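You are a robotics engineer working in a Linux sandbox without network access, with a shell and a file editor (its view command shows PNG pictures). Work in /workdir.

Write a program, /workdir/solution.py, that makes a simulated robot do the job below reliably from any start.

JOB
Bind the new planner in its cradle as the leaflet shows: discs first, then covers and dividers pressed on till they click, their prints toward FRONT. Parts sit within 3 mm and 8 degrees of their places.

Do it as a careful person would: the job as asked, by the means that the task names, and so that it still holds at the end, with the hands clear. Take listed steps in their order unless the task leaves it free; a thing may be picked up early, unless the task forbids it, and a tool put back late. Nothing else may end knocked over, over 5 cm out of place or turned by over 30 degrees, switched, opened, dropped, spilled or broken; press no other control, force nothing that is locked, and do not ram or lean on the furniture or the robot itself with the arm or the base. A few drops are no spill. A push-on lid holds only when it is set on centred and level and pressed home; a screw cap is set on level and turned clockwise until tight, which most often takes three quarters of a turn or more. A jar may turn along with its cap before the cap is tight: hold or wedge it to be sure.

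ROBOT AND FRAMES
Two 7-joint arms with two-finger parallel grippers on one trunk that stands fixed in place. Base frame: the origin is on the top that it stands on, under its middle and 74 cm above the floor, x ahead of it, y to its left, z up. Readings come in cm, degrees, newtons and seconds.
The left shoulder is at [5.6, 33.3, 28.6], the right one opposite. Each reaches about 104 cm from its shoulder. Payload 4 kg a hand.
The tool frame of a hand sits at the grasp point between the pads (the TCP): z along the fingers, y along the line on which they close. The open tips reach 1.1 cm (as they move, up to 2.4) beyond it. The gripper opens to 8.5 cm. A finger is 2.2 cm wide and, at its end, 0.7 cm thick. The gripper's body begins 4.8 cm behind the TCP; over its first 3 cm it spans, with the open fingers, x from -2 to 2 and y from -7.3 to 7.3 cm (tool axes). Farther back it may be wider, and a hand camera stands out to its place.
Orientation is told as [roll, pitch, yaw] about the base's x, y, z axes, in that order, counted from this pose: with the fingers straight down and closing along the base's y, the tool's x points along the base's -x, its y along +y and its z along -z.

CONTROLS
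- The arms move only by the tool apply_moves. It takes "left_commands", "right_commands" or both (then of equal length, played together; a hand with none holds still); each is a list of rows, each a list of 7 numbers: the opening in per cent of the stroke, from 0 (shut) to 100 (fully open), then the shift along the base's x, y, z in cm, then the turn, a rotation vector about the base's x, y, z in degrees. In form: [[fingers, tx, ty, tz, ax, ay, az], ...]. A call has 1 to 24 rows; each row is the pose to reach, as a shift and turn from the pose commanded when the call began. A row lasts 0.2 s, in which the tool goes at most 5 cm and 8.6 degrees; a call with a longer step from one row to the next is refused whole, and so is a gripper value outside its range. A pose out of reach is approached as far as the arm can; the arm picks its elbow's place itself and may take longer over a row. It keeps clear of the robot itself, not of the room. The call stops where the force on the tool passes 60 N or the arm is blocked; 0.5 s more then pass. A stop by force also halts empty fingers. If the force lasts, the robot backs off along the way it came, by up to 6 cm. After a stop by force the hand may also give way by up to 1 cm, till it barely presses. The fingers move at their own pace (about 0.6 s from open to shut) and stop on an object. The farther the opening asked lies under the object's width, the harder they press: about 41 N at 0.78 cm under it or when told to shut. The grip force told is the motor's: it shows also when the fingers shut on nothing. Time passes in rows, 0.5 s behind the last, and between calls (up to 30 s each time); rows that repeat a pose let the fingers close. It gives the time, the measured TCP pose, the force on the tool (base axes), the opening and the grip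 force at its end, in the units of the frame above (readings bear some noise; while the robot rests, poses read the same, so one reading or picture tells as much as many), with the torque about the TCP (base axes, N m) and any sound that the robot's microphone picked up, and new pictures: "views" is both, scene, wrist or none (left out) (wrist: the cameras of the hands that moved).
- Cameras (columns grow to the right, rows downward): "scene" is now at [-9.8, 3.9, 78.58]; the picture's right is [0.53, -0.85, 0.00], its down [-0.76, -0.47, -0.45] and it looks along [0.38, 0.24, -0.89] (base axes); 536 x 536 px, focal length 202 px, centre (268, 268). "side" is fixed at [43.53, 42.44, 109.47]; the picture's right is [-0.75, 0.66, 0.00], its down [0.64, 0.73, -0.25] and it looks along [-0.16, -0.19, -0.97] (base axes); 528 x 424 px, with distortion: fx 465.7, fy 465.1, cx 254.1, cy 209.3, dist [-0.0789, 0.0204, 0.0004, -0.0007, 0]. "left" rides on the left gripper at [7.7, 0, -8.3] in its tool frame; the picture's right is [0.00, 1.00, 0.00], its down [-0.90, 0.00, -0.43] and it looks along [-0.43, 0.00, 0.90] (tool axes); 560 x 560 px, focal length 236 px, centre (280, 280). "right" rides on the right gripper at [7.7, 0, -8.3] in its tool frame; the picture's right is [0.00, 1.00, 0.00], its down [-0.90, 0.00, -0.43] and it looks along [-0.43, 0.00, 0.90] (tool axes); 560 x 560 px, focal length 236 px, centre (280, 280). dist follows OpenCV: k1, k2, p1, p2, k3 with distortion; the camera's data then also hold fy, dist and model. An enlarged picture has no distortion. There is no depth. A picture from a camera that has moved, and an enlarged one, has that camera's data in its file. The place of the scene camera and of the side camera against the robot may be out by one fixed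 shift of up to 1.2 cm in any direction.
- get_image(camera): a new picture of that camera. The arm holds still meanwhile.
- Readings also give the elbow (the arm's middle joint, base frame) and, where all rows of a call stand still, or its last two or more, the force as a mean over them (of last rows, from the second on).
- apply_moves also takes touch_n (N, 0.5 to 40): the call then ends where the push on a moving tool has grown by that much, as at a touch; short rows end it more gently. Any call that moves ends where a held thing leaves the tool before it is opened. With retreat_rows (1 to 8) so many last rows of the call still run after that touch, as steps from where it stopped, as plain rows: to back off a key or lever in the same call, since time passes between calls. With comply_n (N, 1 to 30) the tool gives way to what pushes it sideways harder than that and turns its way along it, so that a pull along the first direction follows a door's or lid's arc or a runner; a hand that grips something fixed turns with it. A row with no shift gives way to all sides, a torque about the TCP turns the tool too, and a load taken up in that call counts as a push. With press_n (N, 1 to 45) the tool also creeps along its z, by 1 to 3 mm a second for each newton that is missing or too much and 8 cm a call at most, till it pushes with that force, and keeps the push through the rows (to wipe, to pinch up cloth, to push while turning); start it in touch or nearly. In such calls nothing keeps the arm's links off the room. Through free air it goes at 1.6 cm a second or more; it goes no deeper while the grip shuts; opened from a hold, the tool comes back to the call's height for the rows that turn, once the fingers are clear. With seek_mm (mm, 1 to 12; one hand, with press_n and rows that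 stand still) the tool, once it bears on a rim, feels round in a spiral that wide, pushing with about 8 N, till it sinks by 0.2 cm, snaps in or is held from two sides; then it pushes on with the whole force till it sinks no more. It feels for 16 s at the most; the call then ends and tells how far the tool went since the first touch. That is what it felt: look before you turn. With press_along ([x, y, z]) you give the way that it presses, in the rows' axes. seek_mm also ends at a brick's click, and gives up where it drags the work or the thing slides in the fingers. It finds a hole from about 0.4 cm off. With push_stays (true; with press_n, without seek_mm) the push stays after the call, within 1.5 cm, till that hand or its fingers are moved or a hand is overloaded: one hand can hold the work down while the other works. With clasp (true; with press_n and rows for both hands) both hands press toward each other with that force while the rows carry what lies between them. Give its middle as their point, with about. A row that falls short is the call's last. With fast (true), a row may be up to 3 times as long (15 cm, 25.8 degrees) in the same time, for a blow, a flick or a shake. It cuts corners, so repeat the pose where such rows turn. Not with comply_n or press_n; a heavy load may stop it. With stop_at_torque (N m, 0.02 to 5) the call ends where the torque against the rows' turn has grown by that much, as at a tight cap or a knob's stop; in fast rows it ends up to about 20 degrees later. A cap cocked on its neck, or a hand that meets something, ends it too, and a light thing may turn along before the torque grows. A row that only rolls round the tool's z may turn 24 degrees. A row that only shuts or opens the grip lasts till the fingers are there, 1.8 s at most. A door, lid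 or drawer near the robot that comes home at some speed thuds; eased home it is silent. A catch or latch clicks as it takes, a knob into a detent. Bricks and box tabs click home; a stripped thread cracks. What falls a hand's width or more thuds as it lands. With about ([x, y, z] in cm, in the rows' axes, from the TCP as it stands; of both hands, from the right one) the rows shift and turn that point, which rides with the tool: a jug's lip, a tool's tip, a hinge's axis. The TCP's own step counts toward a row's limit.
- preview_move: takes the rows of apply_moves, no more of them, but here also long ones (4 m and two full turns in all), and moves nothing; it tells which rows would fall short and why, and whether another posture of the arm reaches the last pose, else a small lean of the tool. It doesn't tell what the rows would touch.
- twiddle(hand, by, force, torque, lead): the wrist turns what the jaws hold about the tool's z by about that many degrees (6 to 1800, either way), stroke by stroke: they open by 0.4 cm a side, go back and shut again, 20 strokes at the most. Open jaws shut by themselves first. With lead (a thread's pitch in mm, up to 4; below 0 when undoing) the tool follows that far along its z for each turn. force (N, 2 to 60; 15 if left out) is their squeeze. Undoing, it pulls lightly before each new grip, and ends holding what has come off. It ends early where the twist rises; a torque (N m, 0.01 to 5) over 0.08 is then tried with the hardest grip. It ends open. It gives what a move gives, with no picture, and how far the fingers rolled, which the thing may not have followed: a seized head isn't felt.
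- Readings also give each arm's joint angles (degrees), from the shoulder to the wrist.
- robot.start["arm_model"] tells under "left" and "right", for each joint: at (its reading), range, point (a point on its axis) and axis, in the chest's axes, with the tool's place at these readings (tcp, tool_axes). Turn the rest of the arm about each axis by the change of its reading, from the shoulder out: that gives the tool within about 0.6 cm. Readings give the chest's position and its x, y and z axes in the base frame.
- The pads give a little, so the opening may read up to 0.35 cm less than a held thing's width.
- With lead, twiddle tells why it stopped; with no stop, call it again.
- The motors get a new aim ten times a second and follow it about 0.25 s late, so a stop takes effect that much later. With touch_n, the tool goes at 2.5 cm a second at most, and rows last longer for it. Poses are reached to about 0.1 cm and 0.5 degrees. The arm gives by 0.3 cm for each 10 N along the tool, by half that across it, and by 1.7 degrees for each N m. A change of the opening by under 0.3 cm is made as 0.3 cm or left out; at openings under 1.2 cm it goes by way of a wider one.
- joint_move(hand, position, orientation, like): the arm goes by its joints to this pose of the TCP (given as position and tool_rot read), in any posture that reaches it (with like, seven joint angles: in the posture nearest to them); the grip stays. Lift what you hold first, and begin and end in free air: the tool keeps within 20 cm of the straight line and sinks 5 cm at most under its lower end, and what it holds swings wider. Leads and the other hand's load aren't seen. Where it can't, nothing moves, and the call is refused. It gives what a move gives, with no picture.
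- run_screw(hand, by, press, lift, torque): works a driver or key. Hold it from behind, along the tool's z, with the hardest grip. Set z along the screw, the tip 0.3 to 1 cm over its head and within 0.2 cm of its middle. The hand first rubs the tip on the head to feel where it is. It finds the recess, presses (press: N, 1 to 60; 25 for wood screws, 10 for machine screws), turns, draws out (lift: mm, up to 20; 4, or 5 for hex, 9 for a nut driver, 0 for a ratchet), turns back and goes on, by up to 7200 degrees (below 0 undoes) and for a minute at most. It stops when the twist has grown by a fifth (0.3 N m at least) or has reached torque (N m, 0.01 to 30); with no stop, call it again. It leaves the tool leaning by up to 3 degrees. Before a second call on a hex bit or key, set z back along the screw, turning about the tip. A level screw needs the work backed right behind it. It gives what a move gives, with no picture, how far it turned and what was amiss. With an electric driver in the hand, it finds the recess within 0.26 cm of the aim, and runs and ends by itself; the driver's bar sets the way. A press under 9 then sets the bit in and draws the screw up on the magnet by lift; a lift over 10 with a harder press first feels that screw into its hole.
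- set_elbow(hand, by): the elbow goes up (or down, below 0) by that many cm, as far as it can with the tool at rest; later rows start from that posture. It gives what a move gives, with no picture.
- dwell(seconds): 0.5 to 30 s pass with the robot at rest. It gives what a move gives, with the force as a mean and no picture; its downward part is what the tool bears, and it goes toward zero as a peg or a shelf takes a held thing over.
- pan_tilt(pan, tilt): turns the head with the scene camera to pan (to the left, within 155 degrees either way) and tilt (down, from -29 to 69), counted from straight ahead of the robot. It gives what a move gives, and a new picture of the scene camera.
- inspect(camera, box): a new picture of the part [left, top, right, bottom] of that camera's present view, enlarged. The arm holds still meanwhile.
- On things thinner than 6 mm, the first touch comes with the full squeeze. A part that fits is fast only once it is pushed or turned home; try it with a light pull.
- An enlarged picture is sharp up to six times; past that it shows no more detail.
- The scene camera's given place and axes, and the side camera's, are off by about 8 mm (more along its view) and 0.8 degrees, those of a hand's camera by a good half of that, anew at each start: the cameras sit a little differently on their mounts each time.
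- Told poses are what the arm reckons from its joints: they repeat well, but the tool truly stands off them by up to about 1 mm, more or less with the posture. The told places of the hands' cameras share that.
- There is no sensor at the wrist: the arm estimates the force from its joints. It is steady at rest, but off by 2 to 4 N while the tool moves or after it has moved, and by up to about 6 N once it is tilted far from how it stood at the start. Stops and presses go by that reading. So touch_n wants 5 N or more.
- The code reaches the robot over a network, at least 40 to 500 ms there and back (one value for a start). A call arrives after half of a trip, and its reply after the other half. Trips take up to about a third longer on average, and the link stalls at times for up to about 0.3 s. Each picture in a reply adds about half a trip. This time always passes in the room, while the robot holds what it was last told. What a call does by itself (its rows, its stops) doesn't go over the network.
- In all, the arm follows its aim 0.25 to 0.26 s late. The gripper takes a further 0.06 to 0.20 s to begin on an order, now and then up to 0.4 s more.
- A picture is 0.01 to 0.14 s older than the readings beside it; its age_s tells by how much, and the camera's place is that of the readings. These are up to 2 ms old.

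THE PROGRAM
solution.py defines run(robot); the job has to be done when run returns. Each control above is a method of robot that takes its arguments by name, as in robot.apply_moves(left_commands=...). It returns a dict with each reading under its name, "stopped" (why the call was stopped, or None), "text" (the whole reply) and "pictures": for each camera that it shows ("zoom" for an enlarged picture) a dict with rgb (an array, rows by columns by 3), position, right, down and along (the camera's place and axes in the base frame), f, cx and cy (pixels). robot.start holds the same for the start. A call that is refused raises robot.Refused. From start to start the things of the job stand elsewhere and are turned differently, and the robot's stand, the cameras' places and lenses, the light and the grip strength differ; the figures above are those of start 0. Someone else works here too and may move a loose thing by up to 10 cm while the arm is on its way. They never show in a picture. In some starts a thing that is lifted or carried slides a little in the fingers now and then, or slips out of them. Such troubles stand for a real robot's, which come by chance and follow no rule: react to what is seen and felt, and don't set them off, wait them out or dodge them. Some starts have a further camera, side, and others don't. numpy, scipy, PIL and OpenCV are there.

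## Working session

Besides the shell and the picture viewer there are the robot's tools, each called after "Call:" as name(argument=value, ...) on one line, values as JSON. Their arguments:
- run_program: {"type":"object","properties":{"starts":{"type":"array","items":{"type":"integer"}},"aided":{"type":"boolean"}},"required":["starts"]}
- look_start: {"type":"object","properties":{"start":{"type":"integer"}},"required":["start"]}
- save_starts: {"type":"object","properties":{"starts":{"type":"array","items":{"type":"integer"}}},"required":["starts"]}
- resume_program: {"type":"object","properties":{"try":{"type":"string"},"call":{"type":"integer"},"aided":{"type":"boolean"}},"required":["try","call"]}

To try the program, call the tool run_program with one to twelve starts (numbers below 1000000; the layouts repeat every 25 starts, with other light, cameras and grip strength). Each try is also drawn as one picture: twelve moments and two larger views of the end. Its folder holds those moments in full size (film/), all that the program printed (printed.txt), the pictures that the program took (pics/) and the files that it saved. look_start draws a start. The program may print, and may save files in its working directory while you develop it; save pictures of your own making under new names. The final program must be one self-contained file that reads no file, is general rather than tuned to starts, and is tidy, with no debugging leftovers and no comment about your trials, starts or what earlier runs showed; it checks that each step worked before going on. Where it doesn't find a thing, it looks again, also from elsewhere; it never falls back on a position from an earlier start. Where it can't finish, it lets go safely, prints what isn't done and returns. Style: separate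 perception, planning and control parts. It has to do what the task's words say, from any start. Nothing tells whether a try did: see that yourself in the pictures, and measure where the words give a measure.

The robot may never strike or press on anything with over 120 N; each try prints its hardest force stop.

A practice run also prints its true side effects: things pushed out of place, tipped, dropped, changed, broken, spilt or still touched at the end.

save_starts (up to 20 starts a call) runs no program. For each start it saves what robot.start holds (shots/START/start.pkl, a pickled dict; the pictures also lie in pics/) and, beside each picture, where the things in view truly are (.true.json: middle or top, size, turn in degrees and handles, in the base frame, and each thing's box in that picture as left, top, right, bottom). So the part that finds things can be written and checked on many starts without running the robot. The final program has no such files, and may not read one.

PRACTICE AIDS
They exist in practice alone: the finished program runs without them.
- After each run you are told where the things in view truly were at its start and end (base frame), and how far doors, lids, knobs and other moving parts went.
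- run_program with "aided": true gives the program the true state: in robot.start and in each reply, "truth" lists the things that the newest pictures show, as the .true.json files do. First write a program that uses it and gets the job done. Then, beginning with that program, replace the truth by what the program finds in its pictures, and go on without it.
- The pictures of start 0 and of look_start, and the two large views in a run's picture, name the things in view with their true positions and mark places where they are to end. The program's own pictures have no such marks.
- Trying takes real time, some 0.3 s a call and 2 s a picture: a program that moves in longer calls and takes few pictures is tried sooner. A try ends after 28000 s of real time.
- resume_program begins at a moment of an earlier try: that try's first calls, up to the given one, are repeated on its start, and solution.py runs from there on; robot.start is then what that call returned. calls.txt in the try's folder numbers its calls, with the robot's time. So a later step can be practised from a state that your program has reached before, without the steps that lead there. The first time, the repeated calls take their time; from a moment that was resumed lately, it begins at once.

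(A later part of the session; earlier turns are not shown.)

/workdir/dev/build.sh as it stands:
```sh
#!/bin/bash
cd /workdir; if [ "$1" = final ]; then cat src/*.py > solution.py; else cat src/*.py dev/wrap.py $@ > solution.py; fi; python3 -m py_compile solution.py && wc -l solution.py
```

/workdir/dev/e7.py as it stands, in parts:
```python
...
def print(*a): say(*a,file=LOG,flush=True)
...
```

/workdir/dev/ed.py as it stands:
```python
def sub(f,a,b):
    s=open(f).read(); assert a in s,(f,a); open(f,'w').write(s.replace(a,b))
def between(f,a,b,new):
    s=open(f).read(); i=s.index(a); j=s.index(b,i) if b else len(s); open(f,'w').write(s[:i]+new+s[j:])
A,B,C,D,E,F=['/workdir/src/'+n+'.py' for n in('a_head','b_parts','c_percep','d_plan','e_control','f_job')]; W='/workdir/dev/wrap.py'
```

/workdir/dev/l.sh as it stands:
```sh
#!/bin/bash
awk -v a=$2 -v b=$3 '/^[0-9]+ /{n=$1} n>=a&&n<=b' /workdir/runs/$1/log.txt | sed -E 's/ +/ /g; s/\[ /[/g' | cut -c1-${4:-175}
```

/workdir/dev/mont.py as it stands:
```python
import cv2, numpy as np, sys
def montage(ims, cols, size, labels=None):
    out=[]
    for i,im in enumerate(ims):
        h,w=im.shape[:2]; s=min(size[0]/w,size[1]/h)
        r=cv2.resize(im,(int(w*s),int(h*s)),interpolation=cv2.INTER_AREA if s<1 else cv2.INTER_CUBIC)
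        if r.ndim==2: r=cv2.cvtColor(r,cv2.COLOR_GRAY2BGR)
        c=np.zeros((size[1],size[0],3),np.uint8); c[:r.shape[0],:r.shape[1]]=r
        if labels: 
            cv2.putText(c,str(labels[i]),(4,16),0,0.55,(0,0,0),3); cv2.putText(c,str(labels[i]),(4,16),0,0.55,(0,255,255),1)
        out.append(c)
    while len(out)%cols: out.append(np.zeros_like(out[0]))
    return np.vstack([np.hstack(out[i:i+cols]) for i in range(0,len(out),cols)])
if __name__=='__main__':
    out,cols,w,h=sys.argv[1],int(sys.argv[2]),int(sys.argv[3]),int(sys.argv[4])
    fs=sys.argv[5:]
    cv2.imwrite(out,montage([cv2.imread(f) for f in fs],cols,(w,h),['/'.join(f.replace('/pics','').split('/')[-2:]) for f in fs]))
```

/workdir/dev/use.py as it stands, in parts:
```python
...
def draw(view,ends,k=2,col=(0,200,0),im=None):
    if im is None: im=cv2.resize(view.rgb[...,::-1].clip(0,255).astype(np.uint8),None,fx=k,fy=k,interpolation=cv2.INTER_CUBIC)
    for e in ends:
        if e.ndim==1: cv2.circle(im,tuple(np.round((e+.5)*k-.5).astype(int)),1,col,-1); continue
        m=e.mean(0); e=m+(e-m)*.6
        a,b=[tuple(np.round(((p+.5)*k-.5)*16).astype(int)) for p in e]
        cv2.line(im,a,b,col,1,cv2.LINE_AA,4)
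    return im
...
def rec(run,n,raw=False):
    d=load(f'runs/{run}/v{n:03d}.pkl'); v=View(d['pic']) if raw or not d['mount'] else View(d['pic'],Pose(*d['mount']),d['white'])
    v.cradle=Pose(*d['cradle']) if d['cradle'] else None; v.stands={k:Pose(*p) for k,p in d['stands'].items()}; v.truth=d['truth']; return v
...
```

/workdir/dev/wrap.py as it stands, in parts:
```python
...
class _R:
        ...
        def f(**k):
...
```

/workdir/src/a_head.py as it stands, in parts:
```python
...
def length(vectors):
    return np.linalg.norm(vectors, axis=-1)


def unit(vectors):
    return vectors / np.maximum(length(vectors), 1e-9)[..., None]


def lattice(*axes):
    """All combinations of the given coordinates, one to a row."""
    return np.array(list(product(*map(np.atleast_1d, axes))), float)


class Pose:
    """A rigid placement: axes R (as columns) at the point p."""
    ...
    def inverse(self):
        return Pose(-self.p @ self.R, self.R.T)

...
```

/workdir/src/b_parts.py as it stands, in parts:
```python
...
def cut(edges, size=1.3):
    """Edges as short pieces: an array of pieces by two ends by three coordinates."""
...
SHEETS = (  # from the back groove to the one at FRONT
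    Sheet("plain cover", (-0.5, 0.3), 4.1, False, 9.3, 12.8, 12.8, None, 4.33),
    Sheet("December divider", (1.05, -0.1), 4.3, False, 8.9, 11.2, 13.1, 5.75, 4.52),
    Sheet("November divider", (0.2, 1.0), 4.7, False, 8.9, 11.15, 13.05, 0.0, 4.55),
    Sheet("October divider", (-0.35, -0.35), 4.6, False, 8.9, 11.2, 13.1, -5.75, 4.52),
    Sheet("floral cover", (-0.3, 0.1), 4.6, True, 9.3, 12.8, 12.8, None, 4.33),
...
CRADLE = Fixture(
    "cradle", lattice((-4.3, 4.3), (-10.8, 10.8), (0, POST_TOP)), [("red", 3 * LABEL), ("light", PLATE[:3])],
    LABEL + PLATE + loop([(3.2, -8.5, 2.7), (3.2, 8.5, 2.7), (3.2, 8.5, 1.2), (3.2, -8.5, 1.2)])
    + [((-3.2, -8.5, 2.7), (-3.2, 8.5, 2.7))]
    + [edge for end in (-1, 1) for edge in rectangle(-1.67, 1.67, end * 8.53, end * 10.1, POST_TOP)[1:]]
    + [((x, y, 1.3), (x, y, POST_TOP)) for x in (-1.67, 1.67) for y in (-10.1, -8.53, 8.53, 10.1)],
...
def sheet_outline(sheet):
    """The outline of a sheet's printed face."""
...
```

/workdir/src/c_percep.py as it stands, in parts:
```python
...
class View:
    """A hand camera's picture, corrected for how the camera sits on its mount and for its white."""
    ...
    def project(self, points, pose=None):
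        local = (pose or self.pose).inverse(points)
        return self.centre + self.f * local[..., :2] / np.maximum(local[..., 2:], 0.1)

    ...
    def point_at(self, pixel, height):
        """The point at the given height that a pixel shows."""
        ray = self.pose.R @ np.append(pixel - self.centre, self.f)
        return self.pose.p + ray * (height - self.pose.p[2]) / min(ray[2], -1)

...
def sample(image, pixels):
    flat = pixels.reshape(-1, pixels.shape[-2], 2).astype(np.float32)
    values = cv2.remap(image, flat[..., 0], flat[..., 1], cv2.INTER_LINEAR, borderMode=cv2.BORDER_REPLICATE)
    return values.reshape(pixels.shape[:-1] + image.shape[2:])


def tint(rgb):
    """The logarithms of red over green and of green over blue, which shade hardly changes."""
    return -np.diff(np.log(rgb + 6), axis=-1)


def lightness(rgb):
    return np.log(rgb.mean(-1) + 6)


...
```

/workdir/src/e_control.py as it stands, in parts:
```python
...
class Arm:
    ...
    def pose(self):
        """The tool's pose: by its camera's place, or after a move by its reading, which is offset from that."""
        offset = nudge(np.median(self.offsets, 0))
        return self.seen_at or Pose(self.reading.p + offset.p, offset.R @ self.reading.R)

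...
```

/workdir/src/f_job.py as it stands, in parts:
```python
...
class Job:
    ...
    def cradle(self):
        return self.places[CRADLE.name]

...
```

Call:
run_program(starts=[0,4,5,10,11,20], aided=true)

```text
start 0: the program ran to its end; ended at 118 s after 70 calls; force stops 0; side effects: none; picture: runs/026_start0/film.png
truly, at the start (base frame, cm): binding cradle middle [18.0, 23.0, 3.6], turned 90.0 degrees; gold binding disc middle [25.3, -1.1, 3.0], turned -178.0 degrees; red binding disc middle [25.8, -14.6, 3.0], turned -178.0 degrees; gold binding disc middle [17.4, -3.6, 3.0], turned -178.0 degrees; red binding disc middle [17.5, -8.1, 3.0], turned -178.0 degrees; gold binding disc middle [25.6, -10.1, 3.0], turned -178.0 degrees; red binding disc middle [25.4, -5.6, 3.0], turned -178.0 degrees; gold binding disc middle [17.7, -12.6, 3.0], turned -178.0 degrees; plain cover middle [25.3, 52.7, 7.2], turned 73.0 degrees; december divider middle [17.3, 55.1, 7.4], turned 73.0 degrees; november divider middle [29.0, 51.6, 7.3], turned 73.0 degrees; october divider middle [12.9, 56.4, 7.4], turned 73.0 degrees; floral cover middle [21.3, 53.9, 7.2], turned 73.0 degrees; disc board middle [21.4, -8.0, 1.0], turned 92.0 degrees; cover rack middle [21.1, 54.0, 1.7], turned 73.0 degrees
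truly, at the end (base frame, cm): binding cradle middle [18.0, 23.0, 3.6], turned 90.0 degrees; gold binding disc middle [25.3, -1.1, 3.0], turned -178.0 degrees; red binding disc middle [25.8, -14.6, 3.0], turned -178.0 degrees; gold binding disc middle [17.4, -3.6, 3.0], turned -178.0 degrees; red binding disc middle [17.5, -8.1, 3.0], turned -178.0 degrees; gold binding disc middle [25.6, -10.1, 3.0], turned -178.0 degrees; red binding disc middle [25.4, -5.6, 3.0], turned -178.0 degrees; gold binding disc middle [17.7, -12.6, 3.0], turned -178.0 degrees; plain cover middle [21.2, 50.6, 7.2], turned 77.0 degrees; december divider middle [16.8, 55.3, 7.3], turned 73.0 degrees; november divider middle [29.0, 51.6, 7.3], turned 73.0 degrees; october divider middle [12.9, 56.4, 7.4], turned 73.0 degrees; floral cover middle [18.2, 42.8, 6.9], turned 89.0 degrees; cover rack middle [21.1, 54.0, 1.7], turned 73.0 degrees

start 4: the program ran to its end; ended at 119 s after 70 calls; force stops 0; side effects: none; picture: runs/026_start4/film.png
truly, at the start (base frame, cm): binding cradle middle [18.0, -27.0, 3.6], turned 90.0 degrees; gold binding disc middle [25.4, -51.0, 3.0], turned -176.0 degrees; red binding disc middle [26.4, -64.5, 3.0], turned -176.0 degrees; gold binding disc middle [17.6, -53.9, 3.0], turned -176.0 degrees; red binding disc middle [17.9, -58.4, 3.0], turned -176.0 degrees; gold binding disc middle [26.1, -60.0, 3.0], turned -176.0 degrees; red binding disc middle [25.7, -55.5, 3.0], turned -176.0 degrees; gold binding disc middle [18.2, -62.8, 3.0], turned -176.0 degrees; plain cover middle [26.5, 3.8, 7.2], turned 96.0 degrees; december divider middle [18.2, 2.9, 7.4], turned 96.0 degrees; november divider middle [30.4, 4.3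, 7.3], turned 96.0 degrees; october divider middle [13.7, 2.4, 7.4], turned 96.0 degrees; floral cover middle [22.4, 3.4, 7.2], turned 96.0 degrees; disc board middle [21.8, -58.1, 1.0], turned 94.0 degrees; cover rack middle [22.2, 3.4, 1.7], turned 96.0 degrees
truly, at the end (base frame, cm): binding cradle middle [18.0, -27.0, 3.6], turned 90.0 degrees; gold binding disc middle [25.4, -51.0, 3.0], turned -176.0 degrees; red binding disc middle [26.4, -64.5, 3.0], turned -176.0 degrees; gold binding disc middle [17.6, -53.9, 3.0], turned -176.0 degrees; red binding disc middle [17.9, -58.4, 3.0], turned -176.0 degrees; gold binding disc middle [26.1, -60.0, 3.0], turned -176.0 degrees; red binding disc middle [25.7, -55.5, 3.0], turned -176.0 degrees; gold binding disc middle [18.2, -62.8, 3.0], turned -176.0 degrees; plain cover middle [26.3, 3.8, 7.2], turned 96.0 degrees; december divider middle [20.8, 0.5, 8.3], turned 99.0 degrees; november divider middle [30.4, 4.3, 7.3], turned 96.0 degrees; october divider middle [13.7, 2.4, 7.4], turned 96.0 degrees; floral cover middle [24.2, -11.7, 6.9], turned 97.0 degrees; cover rack middle [22.2, 3.4, 1.7], turned 96.0 degrees

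start 5: the program ran to its end; ended at 59 s after 25 calls; force stops 0; side effects: none; picture: runs/026_start5/film.png
truly, at the start (base frame, cm): binding cradle middle [18.0, 33.0, 3.6], turned 90.0 degrees; gold binding disc middle [25.3, 9.3, 3.0], turned -176.0 degrees; red binding disc middle [26.2, -4.2, 3.0], turned -176.0 degrees; gold binding disc middle [17.4, 6.5, 3.0], turned -176.0 degrees; red binding disc middle [17.8, 2.0, 3.0], turned -176.0 degrees; gold binding disc middle [25.9, 0.3, 3.0], turned -176.0 degrees; red binding disc middle [25.6, 4.8, 3.0], turned -176.0 degrees; gold binding disc middle [18.1, -2.5, 3.0], turned -176.0 degrees; plain cover middle [27.0, 61.0, 7.2], turned 76.0 degrees; december divider middle [18.9, 63.0, 7.4], turned 76.0 degrees; november divider middle [30.8, 60.1, 7.3], turned 76.0 degrees; october divider middle [14.5, 64.1, 7.4], turned 76.0 degrees; floral cover middle [23.0, 62.0, 7.2], turned 76.0 degrees; cover rack middle [22.8, 62.1, 1.7], turned 76.0 degrees; disc board middle [21.7, 2.3, 1.0], turned 94.0 degrees
truly, at the end (base frame, cm): binding cradle middle [18.0, 33.0, 3.6], turned 90.0 degrees; gold binding disc middle [25.3, 9.3, 3.0], turned -176.0 degrees; red binding disc middle [26.2, -4.2, 3.0], turned -176.0 degrees; gold binding disc middle [17.4, 6.5, 3.0], turned -176.0 degrees; red binding disc middle [17.8, 2.0, 3.0], turned -176.0 degrees; gold binding disc middle [25.9, 0.3, 3.0], turned -176.0 degrees; red binding disc middle [25.6, 4.8, 3.0], turned -176.0 degrees; gold binding disc middle [18.1, -2.5, 3.0], turned -176.0 degrees; plain cover middle [27.0, 61.0, 7.2], turned 76.0 degrees; december divider middle [18.9, 63.0, 7.4], turned 76.0 degrees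; november divider middle [30.8, 60.1, 7.3], turned 76.0 degrees; october divider middle [14.5, 64.1, 7.4], turned 76.0 degrees; floral cover middle [23.0, 62.0, 7.2], turned 76.0 degrees; disc board middle [21.7, 2.3, 1.0], turned 94.0 degrees
Stopped, since the fingers don't hold it. Not done: gold disc 1, red disc 2, gold disc 3, red disc 4, gold disc 5, red disc 6, gold disc 7, plain cover, December divider, November divider, October divider, floral cover.

start 10: the program ran to its end; ended at 126 s after 70 calls; force stops 0; side effects: none; picture: runs/026_start10/film.png
truly, at the start (base frame, cm): binding cradle middle [18.0, -32.0, 3.6], turned 90.0 degrees; gold binding disc middle [24.8, -56.2, 3.0], turned -171.0 degrees; red binding disc middle [27.0, -69.5, 3.0], turned -171.0 degrees; gold binding disc middle [17.3, -59.7, 3.0], turned -171.0 degrees; red binding disc middle [18.0, -64.1, 3.0], turned -171.0 degrees; gold binding disc middle [26.3, -65.0, 3.0], turned -171.0 degrees; red binding disc middle [25.6, -60.6, 3.0], turned -171.0 degrees; gold binding disc middle [18.7, -68.5, 3.0], turned -171.0 degrees; plain cover middle [26.0, -2.0, 7.2], turned 94.0 degrees; december divider middle [17.7, -2.5, 7.4], turned 94.0 degrees; november divider middle [29.9, -1.8, 7.3], turned 94.0 degrees; october divider middle [13.1, -2.8, 7.4], turned 94.0 degrees; floral cover middle [21.8, -2.3, 7.2], turned 94.0 degrees; cover rack middle [21.7, -2.3, 1.7], turned 94.0 degrees; disc board middle [21.9, -63.5, 1.0], turned 99.0 degrees
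truly, at the end (base frame, cm): binding cradle middle [18.0, -32.0, 3.6], turned 90.0 degrees; gold binding disc middle [24.8, -56.2, 3.0], turned -171.0 degrees; red binding disc middle [27.0, -69.5, 3.0], turned -171.0 degrees; gold binding disc middle [17.3, -59.7, 3.0], turned -171.0 degrees; red binding disc middle [18.0, -64.1, 3.0], turned -171.0 degrees; gold binding disc middle [26.3, -65.0, 3.0], turned -171.0 degrees; red binding disc middle [25.6, -60.6, 3.0], turned -171.0 degrees; gold binding disc middle [18.7, -68.5, 3.0], turned -171.0 degrees; plain cover middle [26.1, -1.7, 7.2], turned 94.0 degrees; december divider middle [17.2, -1.4, 7.3], turned 94.0 degrees; november divider middle [29.9, -1.7, 7.3], turned 94.0 degrees; october divider middle [24.8, -16.9, 2.4], turned 124.0 degrees; floral cover middle [23.9, -17.5, 2.2], turned 136.0 degrees; cover rack middle [21.7, -2.2, 1.7], turned 94.0 degrees

start 11: the program ran to its end; ended at 127 s after 70 calls; force stops 0; side effects: none; picture: runs/026_start11/film.png
truly, at the start (base frame, cm): binding cradle middle [18.0, -27.0, 3.6], turned 90.0 degrees; gold binding disc middle [26.5, -50.0, 3.0], turned -177.0 degrees; red binding disc middle [27.2, -63.4, 3.0], turned -177.0 degrees; gold binding disc middle [18.6, -52.7, 3.0], turned -177.0 degrees; red binding disc middle [18.8, -57.2, 3.0], turned -177.0 degrees; gold binding disc middle [27.0, -59.0, 3.0], turned -177.0 degrees; red binding disc middle [26.7, -54.5, 3.0], turned -177.0 degrees; gold binding disc middle [19.1, -61.7, 3.0], turned -177.0 degrees; plain cover middle [26.9, 3.8, 7.2], turned 101.0 degrees; december divider middle [18.7, 2.2, 7.4], turned 101.0 degrees; november divider middle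 [30.7, 4.6, 7.3], turned 101.0 degrees; october divider middle [14.2, 1.3, 7.4], turned 101.0 degrees; floral cover middle [22.8, 3.0, 7.2], turned 101.0 degrees; cover rack middle [22.6, 3.0, 1.7], turned 101.0 degrees; disc board middle [22.8, -56.9, 1.0], turned 93.0 degrees
truly, at the end (base frame, cm): binding cradle middle [18.0, -27.0, 3.6], turned 90.0 degrees; gold binding disc middle [26.5, -50.0, 3.0], turned -177.0 degrees; red binding disc middle [27.2, -63.4, 3.0], turned -177.0 degrees; gold binding disc middle [18.6, -52.7, 3.0], turned -177.0 degrees; red binding disc middle [18.8, -57.2, 3.0], turned -177.0 degrees; gold binding disc middle [27.0, -59.0, 3.0], turned -177.0 degrees; red binding disc middle [26.7, -54.5, 3.0], turned -177.0 degrees; gold binding disc middle [19.1, -61.7, 3.0], turned -177.0 degrees; plain cover middle [26.4, 3.7, 7.2], turned 101.0 degrees; december divider middle [18.2, 2.1, 7.3], turned 101.0 degrees; november divider middle [29.2, 1.9, 8.2], turned 97.0 degrees; october divider middle [14.2, 1.3, 7.4], turned 101.0 degrees; floral cover middle [22.5, -13.3, 5.5], turned 77.0 degrees; cover rack middle [22.6, 3.0, 1.7], turned 101.0 degrees

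start 20: the program ran to its end; ended at 108 s after 70 calls; force stops 0; side effects: none; picture: runs/026_start20/film.png
truly, at the start (base frame, cm): binding cradle middle [18.0, -27.0, 3.6], turned 90.0 degrees; gold binding disc middle [27.6, -52.2, 3.0], turned 173.0 degrees; red binding disc middle [25.9, -65.7, 3.0], turned 173.0 degrees; gold binding disc middle [19.3, -53.5, 3.0], turned 173.0 degrees; red binding disc middle [18.8, -58.0, 3.0], turned 173.0 degrees; gold binding disc middle [26.5, -61.2, 3.0], turned 173.0 degrees; red binding disc middle [27.0, -56.7, 3.0], turned 173.0 degrees; gold binding disc middle [18.3, -62.5, 3.0], turned 173.0 degrees; plain cover middle [27.3, 3.1, 7.2], turned 95.0 degrees; december divider middle [19.0, 2.4, 7.4], turned 95.0 degrees; november divider middle [31.2, 3.5, 7.3], turned 95.0 degrees; october divider middle [14.4, 2.1, 7.4], turned 95.0 degrees; floral cover middle [23.1, 2.8, 7.2], turned 95.0 degrees; disc board middle [22.7, -58.5, 1.0], turned 83.0 degrees; cover rack middle [23.0, 2.8, 1.7], turned 95.0 degrees
truly, at the end (base frame, cm): binding cradle middle [18.0, -27.0, 3.6], turned 90.0 degrees; gold binding disc middle [27.6, -52.2, 3.0], turned 173.0 degrees; red binding disc middle [25.9, -65.7, 3.0], turned 173.0 degrees; gold binding disc middle [19.3, -53.5, 3.0], turned 173.0 degrees; red binding disc middle [18.8, -58.0, 3.0], turned 173.0 degrees; gold binding disc middle [26.5, -61.2, 3.0], turned 173.0 degrees; red binding disc middle [27.0, -56.7, 3.0], turned 173.0 degrees; gold binding disc middle [18.3, -62.5, 3.0], turned 173.0 degrees; plain cover middle [26.9, 3.1, 7.2], turned 95.0 degrees; december divider middle [19.0, 2.4, 7.4], turned 95.0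 degrees; november divider middle [27.0, -12.2, 8.1], turned 75.0 degrees; october divider middle [14.4, 2.1, 7.4], turned 95.0 degrees; floral cover middle [30.1, -17.1, 0.1], turned 94.0 degrees; cover rack middle [23.0, 2.8, 1.7], turned 95.0 degrees
```

```bash
cd /workdir && dev/build.sh >/dev/null; dev/l.sh 026_start5 17 25; python3 - <<'EOF'
exec(open('/workdir/dev/use.py').read())
ims=[]
for s in (0,4,10,11,20):
    fs=sorted(glob.glob(f'runs/026_start{s}/v*.pkl')); ns=[int(f[-7:-4]) for f in fs]
    print(s,ns[-18:])
    for n in (ns[-13],ns[-3]): ims.append(cv2.resize(rec(f'026_start{s}',n).rgb[...,::-1].clip(0,255).astype(np.uint8),(300,300),interpolation=cv2.INTER_AREA))
cv2.imwrite('/tmp/a.png',np.vstack([np.hstack(ims[0::2]),np.hstack(ims[1::2])]))
EOF
```

```text
17 guesses l 46.5 [30.0, 32.95, 39.94] [-0.2, 0.0, -179.7] F [0.4, 0.4, 0.7] gap 8.53 q [-1 -10 -1 98 0 92 0]
18 get_image left guesses 
 * search_table (<[19.5 2.27 0. ] [0. 0. 4.]> 0.55) 
19 measure l 49.5 [27.41, 2.76, 39.94] [0.3, -9.9, -176.4] F [0.6, 0.1, 2.8] gap 8.53 q [26 14 -29 76 -2 96 -59]
20 measure l 50.7 [27.6, 2.79, 36.02] [0.1, -10.3, -176.2] F [1.7, -2.7, 0.7] gap 8.53 q [26 14 -29 83 -2 90 -58]
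21 inspect left measure 
 * fit_fixture <[19.3 1.6 0. ] [0. 0. 4.08]> 0.9 
 * read_berths {'plain cover': -8.4, 'December divider': 4.2, 'November divider': 0.0, 'October divider': -4.2, 'floral cover': 8.4} 
 * sheet_grasp <[0. -4.12 13.63] [-125.76 -125.76 -3.29]> 
22 drop l 54.5 [27.92, -1.97, 18.43] [0.0, 3.2, -85.7] F [1.1, -0.5, 2.1] gap 3.38 q [52 24 -10 101 6 59 -158]
23 inspect left check 
 * refit <[19.16 1.62 0. ] [0. 0. 4.11]> 0.74 ('cover rack', 47, array([-0.14, 0.03, -0.01, -0. , 0. , 0.02]))
24 take l 57.2 [27.82, -1.95, 14.44] [0.0, 3.2, -85.8] F [0.7, -1.0, 0.6] gap 3.38 q [53 28 -9 104 7 52 -159]
25 take l 58.7 [27.82, -1.95, 14.46] [0.0, 3.2, -85.8] F [0.7, -1.0, 0.5] gap 0.0 q [53 27 -9 104 7 52 -159]
 !! Blocked the fingers don't hold it ['drop', 'take', 'check_hold']
END [None, None, None, None, None, None, None] [] 58.7
0 [31, 32, 35, 36, 39, 40, 43, 44, 47, 49, 57, 58, 61, 62, 65, 66, 69, 70]
4 [31, 32, 35, 36, 39, 40, 43, 44, 47, 49, 57, 58, 61, 62, 65, 66, 69, 70]
10 [31, 32, 35, 36, 39, 40, 43, 44, 47, 49, 57, 58, 61, 62, 65, 66, 69, 70]
11 [31, 32, 35, 36, 39, 40, 43, 44, 47, 49, 57, 58, 61, 62, 65, 66, 69, 70]
20 [31, 32, 35, 36, 39, 40, 43, 44, 47, 49, 57, 58, 61, 62, 65, 66, 69, 70]
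```

View /tmp/a.png

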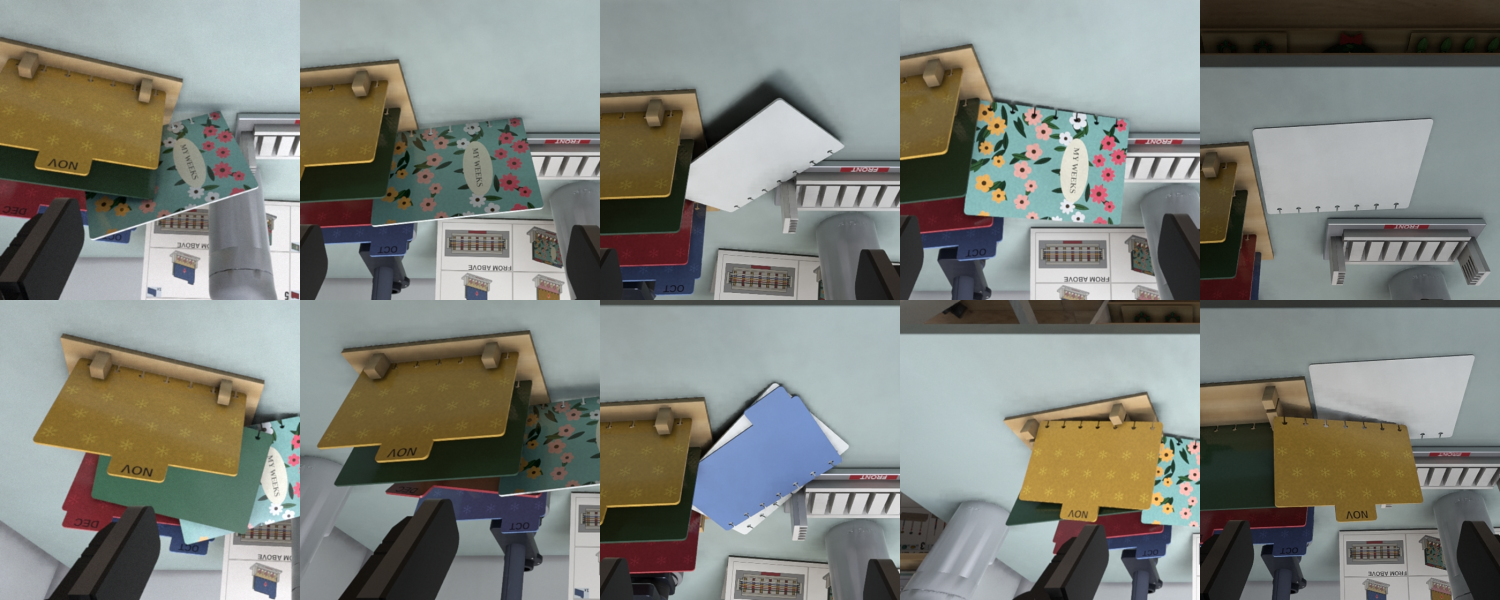

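```bash
cd /workdir && cat > dev/p1.py <<'EOF'
def sheet_mask(view, sheet, cradle):
    """Which pixels have the colour of a sheet. The patterned one has a white back, which counts only on the table."""
    rgb = cv2.GaussianBlur(view.rgb, (0, 0), 1)
    tints, hue = tint(rgb), unit(np.array(sheet.tint))
    mask = ((tints @ hue > 0.55 * length(sheet.tint)) & (unit(tints) @ hue > 0.95)).astype(np.uint8)
    if not sheet.patterned:
        return mask
    pixels = lattice(*map(np.arange, rgb.shape[:2]))[:, ::-1].reshape(*rgb.shape[:2], 2)
    ground = cradle.inverse(view.point_at(pixels, 0))
    on_top = (ground[..., 0] > -5) & (ground[..., 0] < 32) & outside(view, [cradle(CRADLE.corners)])
    white = on_top & (length(tints) < 0.055) & (lightness(rgb) > np.median(lightness(rgb)[on_top]) - 0.3)
    return white | cv2.morphologyEx(mask, cv2.MORPH_CLOSE, np.ones((int(view.f / 20),) * 2, np.uint8))


def outside(view, things):
    """Which pixels show none of the things, each of which is given by its corners."""
    free = np.ones(view.rgb.shape[:2], np.uint8)
    for corners in things:
        cv2.fillConvexPoly(free, cv2.convexHull(view.project(corners).astype(np.int32)), 0)
    return free > 0


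def search_sheet(views, masks, sheet):
    """The pose at which a sheet covers most of its colour in all the views, by a random search that narrows down."""
    sums = [np.pad(np.cumsum(mask[1:-1] - 0.25, 1, np.float32), ((1, 1), (0, 0))) / view.f ** 2
            for view, mask in zip(views, masks)]
    pieces = cut(sheet_outline(sheet), 3) - sheet.height / 2 * Z

    def cover(centres, turns):
        total, points = 0, np.einsum("nij,pej->npei", turns.as_matrix(), pieces) + centres[:, None, None]
        for view, summed in zip(views, sums):
            pixels = view.project(points)
            middles, rises = pixels.mean(2), np.diff(pixels[..., 1])[..., 0]
            total += np.sign((middles[..., 0] * rises).sum(1)) * (sample(summed, middles) * rises).sum(1)
        return total * np.exp(np.minimum(points[..., 2].min((1, 2)) + 0.2, 0))

    random = np.random.default_rng(0)
    middle = np.mean([view.pose.p[1] for view in views])
    centres = random.uniform((8, middle - 30, 0), (45, middle + 30, 14), (8000, 3))
    turns = Rotation.from_quat(random.normal(size=(8000, 4)))
    for reach in np.geomspace(3, 0.05, 24):
        best = np.argsort(-cover(centres, turns))[:40].repeat(20)
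        steps = random.normal(0, reach, (len(best), 6)) * random.uniform(0, 1, (len(best), 1))
        flips = Rotation.from_rotvec(FLIPS[random.integers(0, 4, len(best))], degrees=True)
        centres, turns = centres[best] + steps[:, :3], Rotation.from_rotvec(steps[:, 3:] / 7) * turns[best] * flips
    score = cover(centres, turns); best = score.argmax()
    return Pose(centres[best], turns[best].as_matrix()) @ Pose(-sheet.height / 2 * Z), score.max()
FLIPS = np.vstack([0 * X, 180 * np.eye(3)])
def _pa(self, pixels, height):
    rays = np.concatenate([pixels - self.centre, np.full_like(pixels[..., :1], self.f)], -1) @ self.pose.R.T
    return self.pose.p + rays * (height - self.pose.p[2]) / np.minimum(rays[..., 2:], -1)
View.point_at=_pa
EOF
cat > dev/samples.py <<'EOF'
def samples():
    out=[]
    for s in (0,4,10,11,20):
        run=f'026_start{s}'; names=re.findall(r'TEST DROP (\w+)',open(f'runs/{run}/log.txt').read())
        for name,n in zip(names,(31,57)): out.append((run,name,[n,n+4,n+8,n+12]))
    for s in (1,2,9,16,115,3):
        run=f'023_start{s}'; name=re.findall(r'TEST DROP (\w+)',open(f'runs/{run}/log.txt').read())[0]
        n=int(sorted(glob.glob(f'runs/{run}/v*.pkl'))[-6][-7:-4]); out.append((run,name,[n,n+4,n+8]))
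    return [(run,[s for s in SHEETS if s.name.startswith(name)][0],ns) for run,name,ns in out]
def truth_of(views,sheet):
    for v in views[::-1]:
        for t in v.truth or []:
            if sheet.name.lower() in t['name']: return t
def crop(v,pose,sheet,im=None,size=240):
    px=v.project(pose(cut(sheet_outline(sheet)))); im=draw(v,px,1,(255,0,255)) if im is None else im
    c=px.reshape(-1,2); m=(c.min(0)+c.max(0))/2; r=np.ptp(c,axis=0).max()*.7
    return cv2.resize(cv2.getRectSubPix(im,(int(2*r),int(2*r)),tuple(map(float,m))),(size,size),interpolation=cv2.INTER_AREA)
EOF
cat > /tmp/t.py <<'EOF'
exec(open('/workdir/dev/use.py').read()); exec(open('dev/p1.py').read()); exec(open('dev/samples.py').read())
ims=[]
for run,sheet,ns in samples():
    V=[rec(run,n) for n in ns]; t=time.time(); M=[sheet_mask(v,sheet,v.cradle) for v in V]; t1=time.time()
    p,sc=search_sheet(V,M,sheet); T=truth_of(V,sheet)
    print(run,sheet.name[:5],p(sheet.height/2*Z)-T['centre'],'tilt',round(np.degrees(np.arccos(p.R[2,2]))),T['tilt'],round(sc,3),round(t1-t,1),round(time.time()-t1,1))
    ims.append(crop(V[0],p,sheet,size=200))
cv2.imwrite('/tmp/a.png',np.vstack([np.hstack(ims[:8]),np.hstack(ims[8:])]))
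EOF
python3 /tmp/t.py
```

```text
026_start0 flora [ 13.01 -30.46  -0.38] tilt 78 19 0.832 0.6 0.3
026_start0 plain [-0.49  0.18 -0.61] tilt 137 49 0.277 0.0 0.3
026_start4 flora [ 24.5  -29.31   6.57] tilt 160 5 0.818 0.5 0.3
026_start4 Decem [ -9.7  -20.1  -36.74] tilt 54 27 -0.0 0.0 0.4
026_start10 flora [ 0.7  -0.28  0.73] tilt 75 76 0.277 0.5 0.3
026_start10 Octob [-0.18  0.04 -0.09] tilt 89 92 0.103 0.0 0.4
026_start11 flora [0.4  0.24 0.71] tilt 140 37 0.248 0.5 0.3
026_start11 Novem [-0.06 -0.06  0.04] tilt 29 25 0.273 0.0 0.3
026_start20 flora [0.68 0.01 1.57] tilt 104 90 0.498 0.5 0.3
026_start20 Novem [ 0.77 -0.17  1.15] tilt 12 17 0.174 0.0 0.3
023_start1 plain [-0.7  -2.07 -1.32] tilt 101 85 0.08 0.0 0.3
023_start2 Octob [0.54 0.39 0.56] tilt 108 103 0.291 0.0 0.3
023_start9 Decem [ 24.47 -16.59  16.41] tilt 135 90 2.206 0.0 0.3Traceback (most recent call last):
  File "/tmp/t.py", line 7, in <module>
    ims.append(crop(V[0],p,sheet,size=200))
               ~~~~^^^^^^^^^^^^^^^^^^^^^^^
  File "<string>", line 17, in crop
cv2.error: OpenCV(4.12.0) /io/opencv/modules/core/src/alloc.cpp:73: error: (-4:Insufficient memory) Failed to allocate 32745703728 bytes in function 'OutOfMemoryError'
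```

View /tmp/a.png

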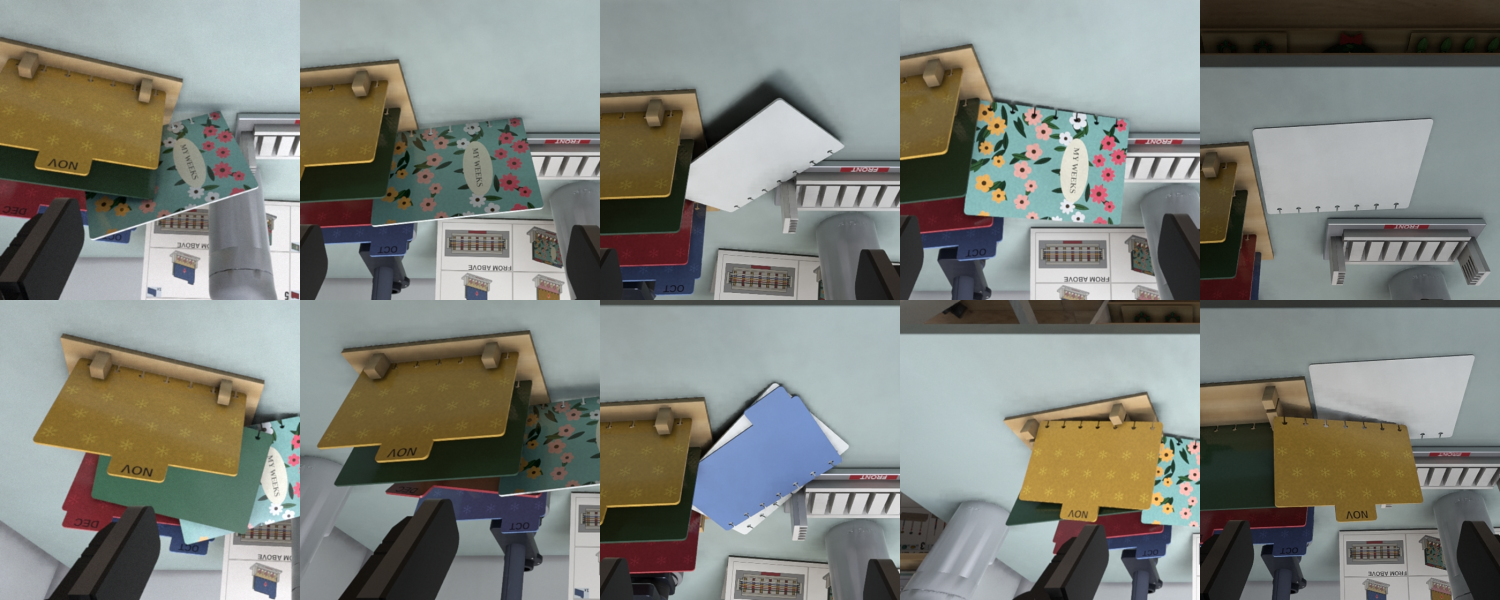

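```bash
cd /workdir && python3 - <<'EOF'
exec(open('dev/ed.py').read())
between('dev/p1.py','def search_sheet','FLIPS = ','''def search_sheet(views, masks, sheet, centres):
    """The pose near one of the centres at which all the masks fill a sheet's outline and end there; and its score.

    Of many random poses the best are kept and varied, less and less.
    """
    pieces = cut(sheet_outline(sheet)) - sheet.height / 2 * Z
    rim, outward = pieces.mean(1), np.cross(unit(pieces[:, 1] - pieces[:, 0]), X)
    random = np.random.default_rng(0)
    turns = Rotation.from_quat(random.normal(size=(len(centres), 4)))
    for reach in np.geomspace(3, 0.1, 30):
        margin = (0.15 + reach / 2) * outward
        probes = np.vstack([rim - margin, 0.6 * rim, rim + margin])
        points = probes @ turns.inv().as_matrix() + centres[:, None]
        filled = np.mean([sample(mask, view.project(points)) for view, mask in zip(views, masks)], 0)
        scores = filled.reshape(len(centres), 3, -1).mean(2) @ (0.8, 0.2, -0.6)
        scores += 0.05 * np.minimum(((rim @ turns.inv().as_matrix())[..., 2].min(1) + centres[:, 2]), 0)
        best = np.argsort(-scores)[:50].repeat(16)
        found = Pose(centres[best[0]], turns[best[0]].as_matrix()) @ Pose(-sheet.height / 2 * Z), scores.max()
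        steps = random.normal(0, reach, (len(best), 6)) * random.uniform(0, 1, (len(best), 1))
        flips = Rotation.from_rotvec(FLIPS[random.integers(0, 4, len(best))], degrees=True)
        centres, turns = centres[best] + steps[:, :3], Rotation.from_rotvec(steps[:, 3:] / 5) * turns[best] * flips
    return found
''')
sub('dev/samples.py','r=np.ptp(c,axis=0).max()*.7','r=min(400,np.ptp(c,axis=0).max()*.7)')
EOF
cat > /tmp/t.py <<'EOF'
exec(open('/workdir/dev/use.py').read()); exec(open('dev/p1.py').read()); exec(open('dev/samples.py').read())
ims=[];ms=[]
for run,sheet,ns in samples():
    V=[rec(run,n) for n in ns]; t=time.time(); M=[np.pad(sheet_mask(v,sheet,v.cradle)[1:-1,1:-1].astype(np.float32),1) for v in V]; t1=time.time()
    c=V[0].cradle
    p,sc=search_sheet(V,M,sheet,c(lattice(np.arange(-8,26,1.2),np.arange(-12,45,1.2),np.arange(0,13,2)))); T=truth_of(V,sheet)
    print(run,sheet.name[:5],p(sheet.height/2*Z)-T['centre'],'tilt',round(np.degrees(np.arccos(p.R[2,2]))),T['tilt'],round(sc,3),round(t1-t,1),round(time.time()-t1,1))
    im=V[0].rgb[...,::-1].clip(0,255).astype(np.uint8); im[M[0]>0]=im[M[0]>0]//2+np.uint8((127,127,0))
    ims.append(crop(V[0],p,sheet,draw(V[0],V[0].project(p(cut(sheet_outline(sheet)))),1,(255,0,255),im),size=190))
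cv2.imwrite('/tmp/a.png',np.vstack([np.hstack(ims[:8]),np.hstack(ims[8:])]))
EOF
python3 /tmp/t.py
```

```text
026_start0 flora [  9.71 -34.06  -7.11] tilt 73 19 0.411 0.6 0.6
026_start0 plain [-0.27  0.06 -0.45] tilt 45 49 0.54 0.0 0.5
026_start4 flora [-0.29  0.16 -0.44] tilt 2 5 0.391 0.5 0.6
026_start4 Decem [-7.05  1.27  0.01] tilt 93 27 0.095 0.0 0.5
026_start10 flora [ 0.15 -0.11  0.03] tilt 102 76 0.682 0.5 0.5
026_start10 Octob [-0.35 -0.05 -0.3 ] tilt 90 92 0.423 0.0 0.5
026_start11 flora [ 0.24 -0.25 -0.21] tilt 36 37 0.537 0.5 0.5
026_start11 Novem [-0.18 -0.06 -0.37] tilt 25 25 0.482 0.0 0.5
026_start20 flora [ 0.15 -0.1   0.26] tilt 91 90 0.845 0.5 0.5
026_start20 Novem [-0.02  0.18 -0.22] tilt 17 17 0.378 0.0 0.5
023_start1 plain [ 0.99 -1.13 -0.82] tilt 73 85 0.3 0.0 0.4
023_start2 Octob [ 0.03 -0.02 -0.23] tilt 101 103 0.735 0.0 0.4
023_start9 Decem [0.14 0.4  0.02] tilt 90 90 0.488 0.0 0.4
023_start16 Novem [0.01 0.13 0.06] tilt 90 91 0.83 0.0 0.5
023_start115 Octob [-0.01 -0.08  0.17] tilt 88 90 0.686 0.0 0.4
023_start3 Novem [ 0.73 -0.68 -0.09] tilt 12 1 0.375 0.0 0.4
```

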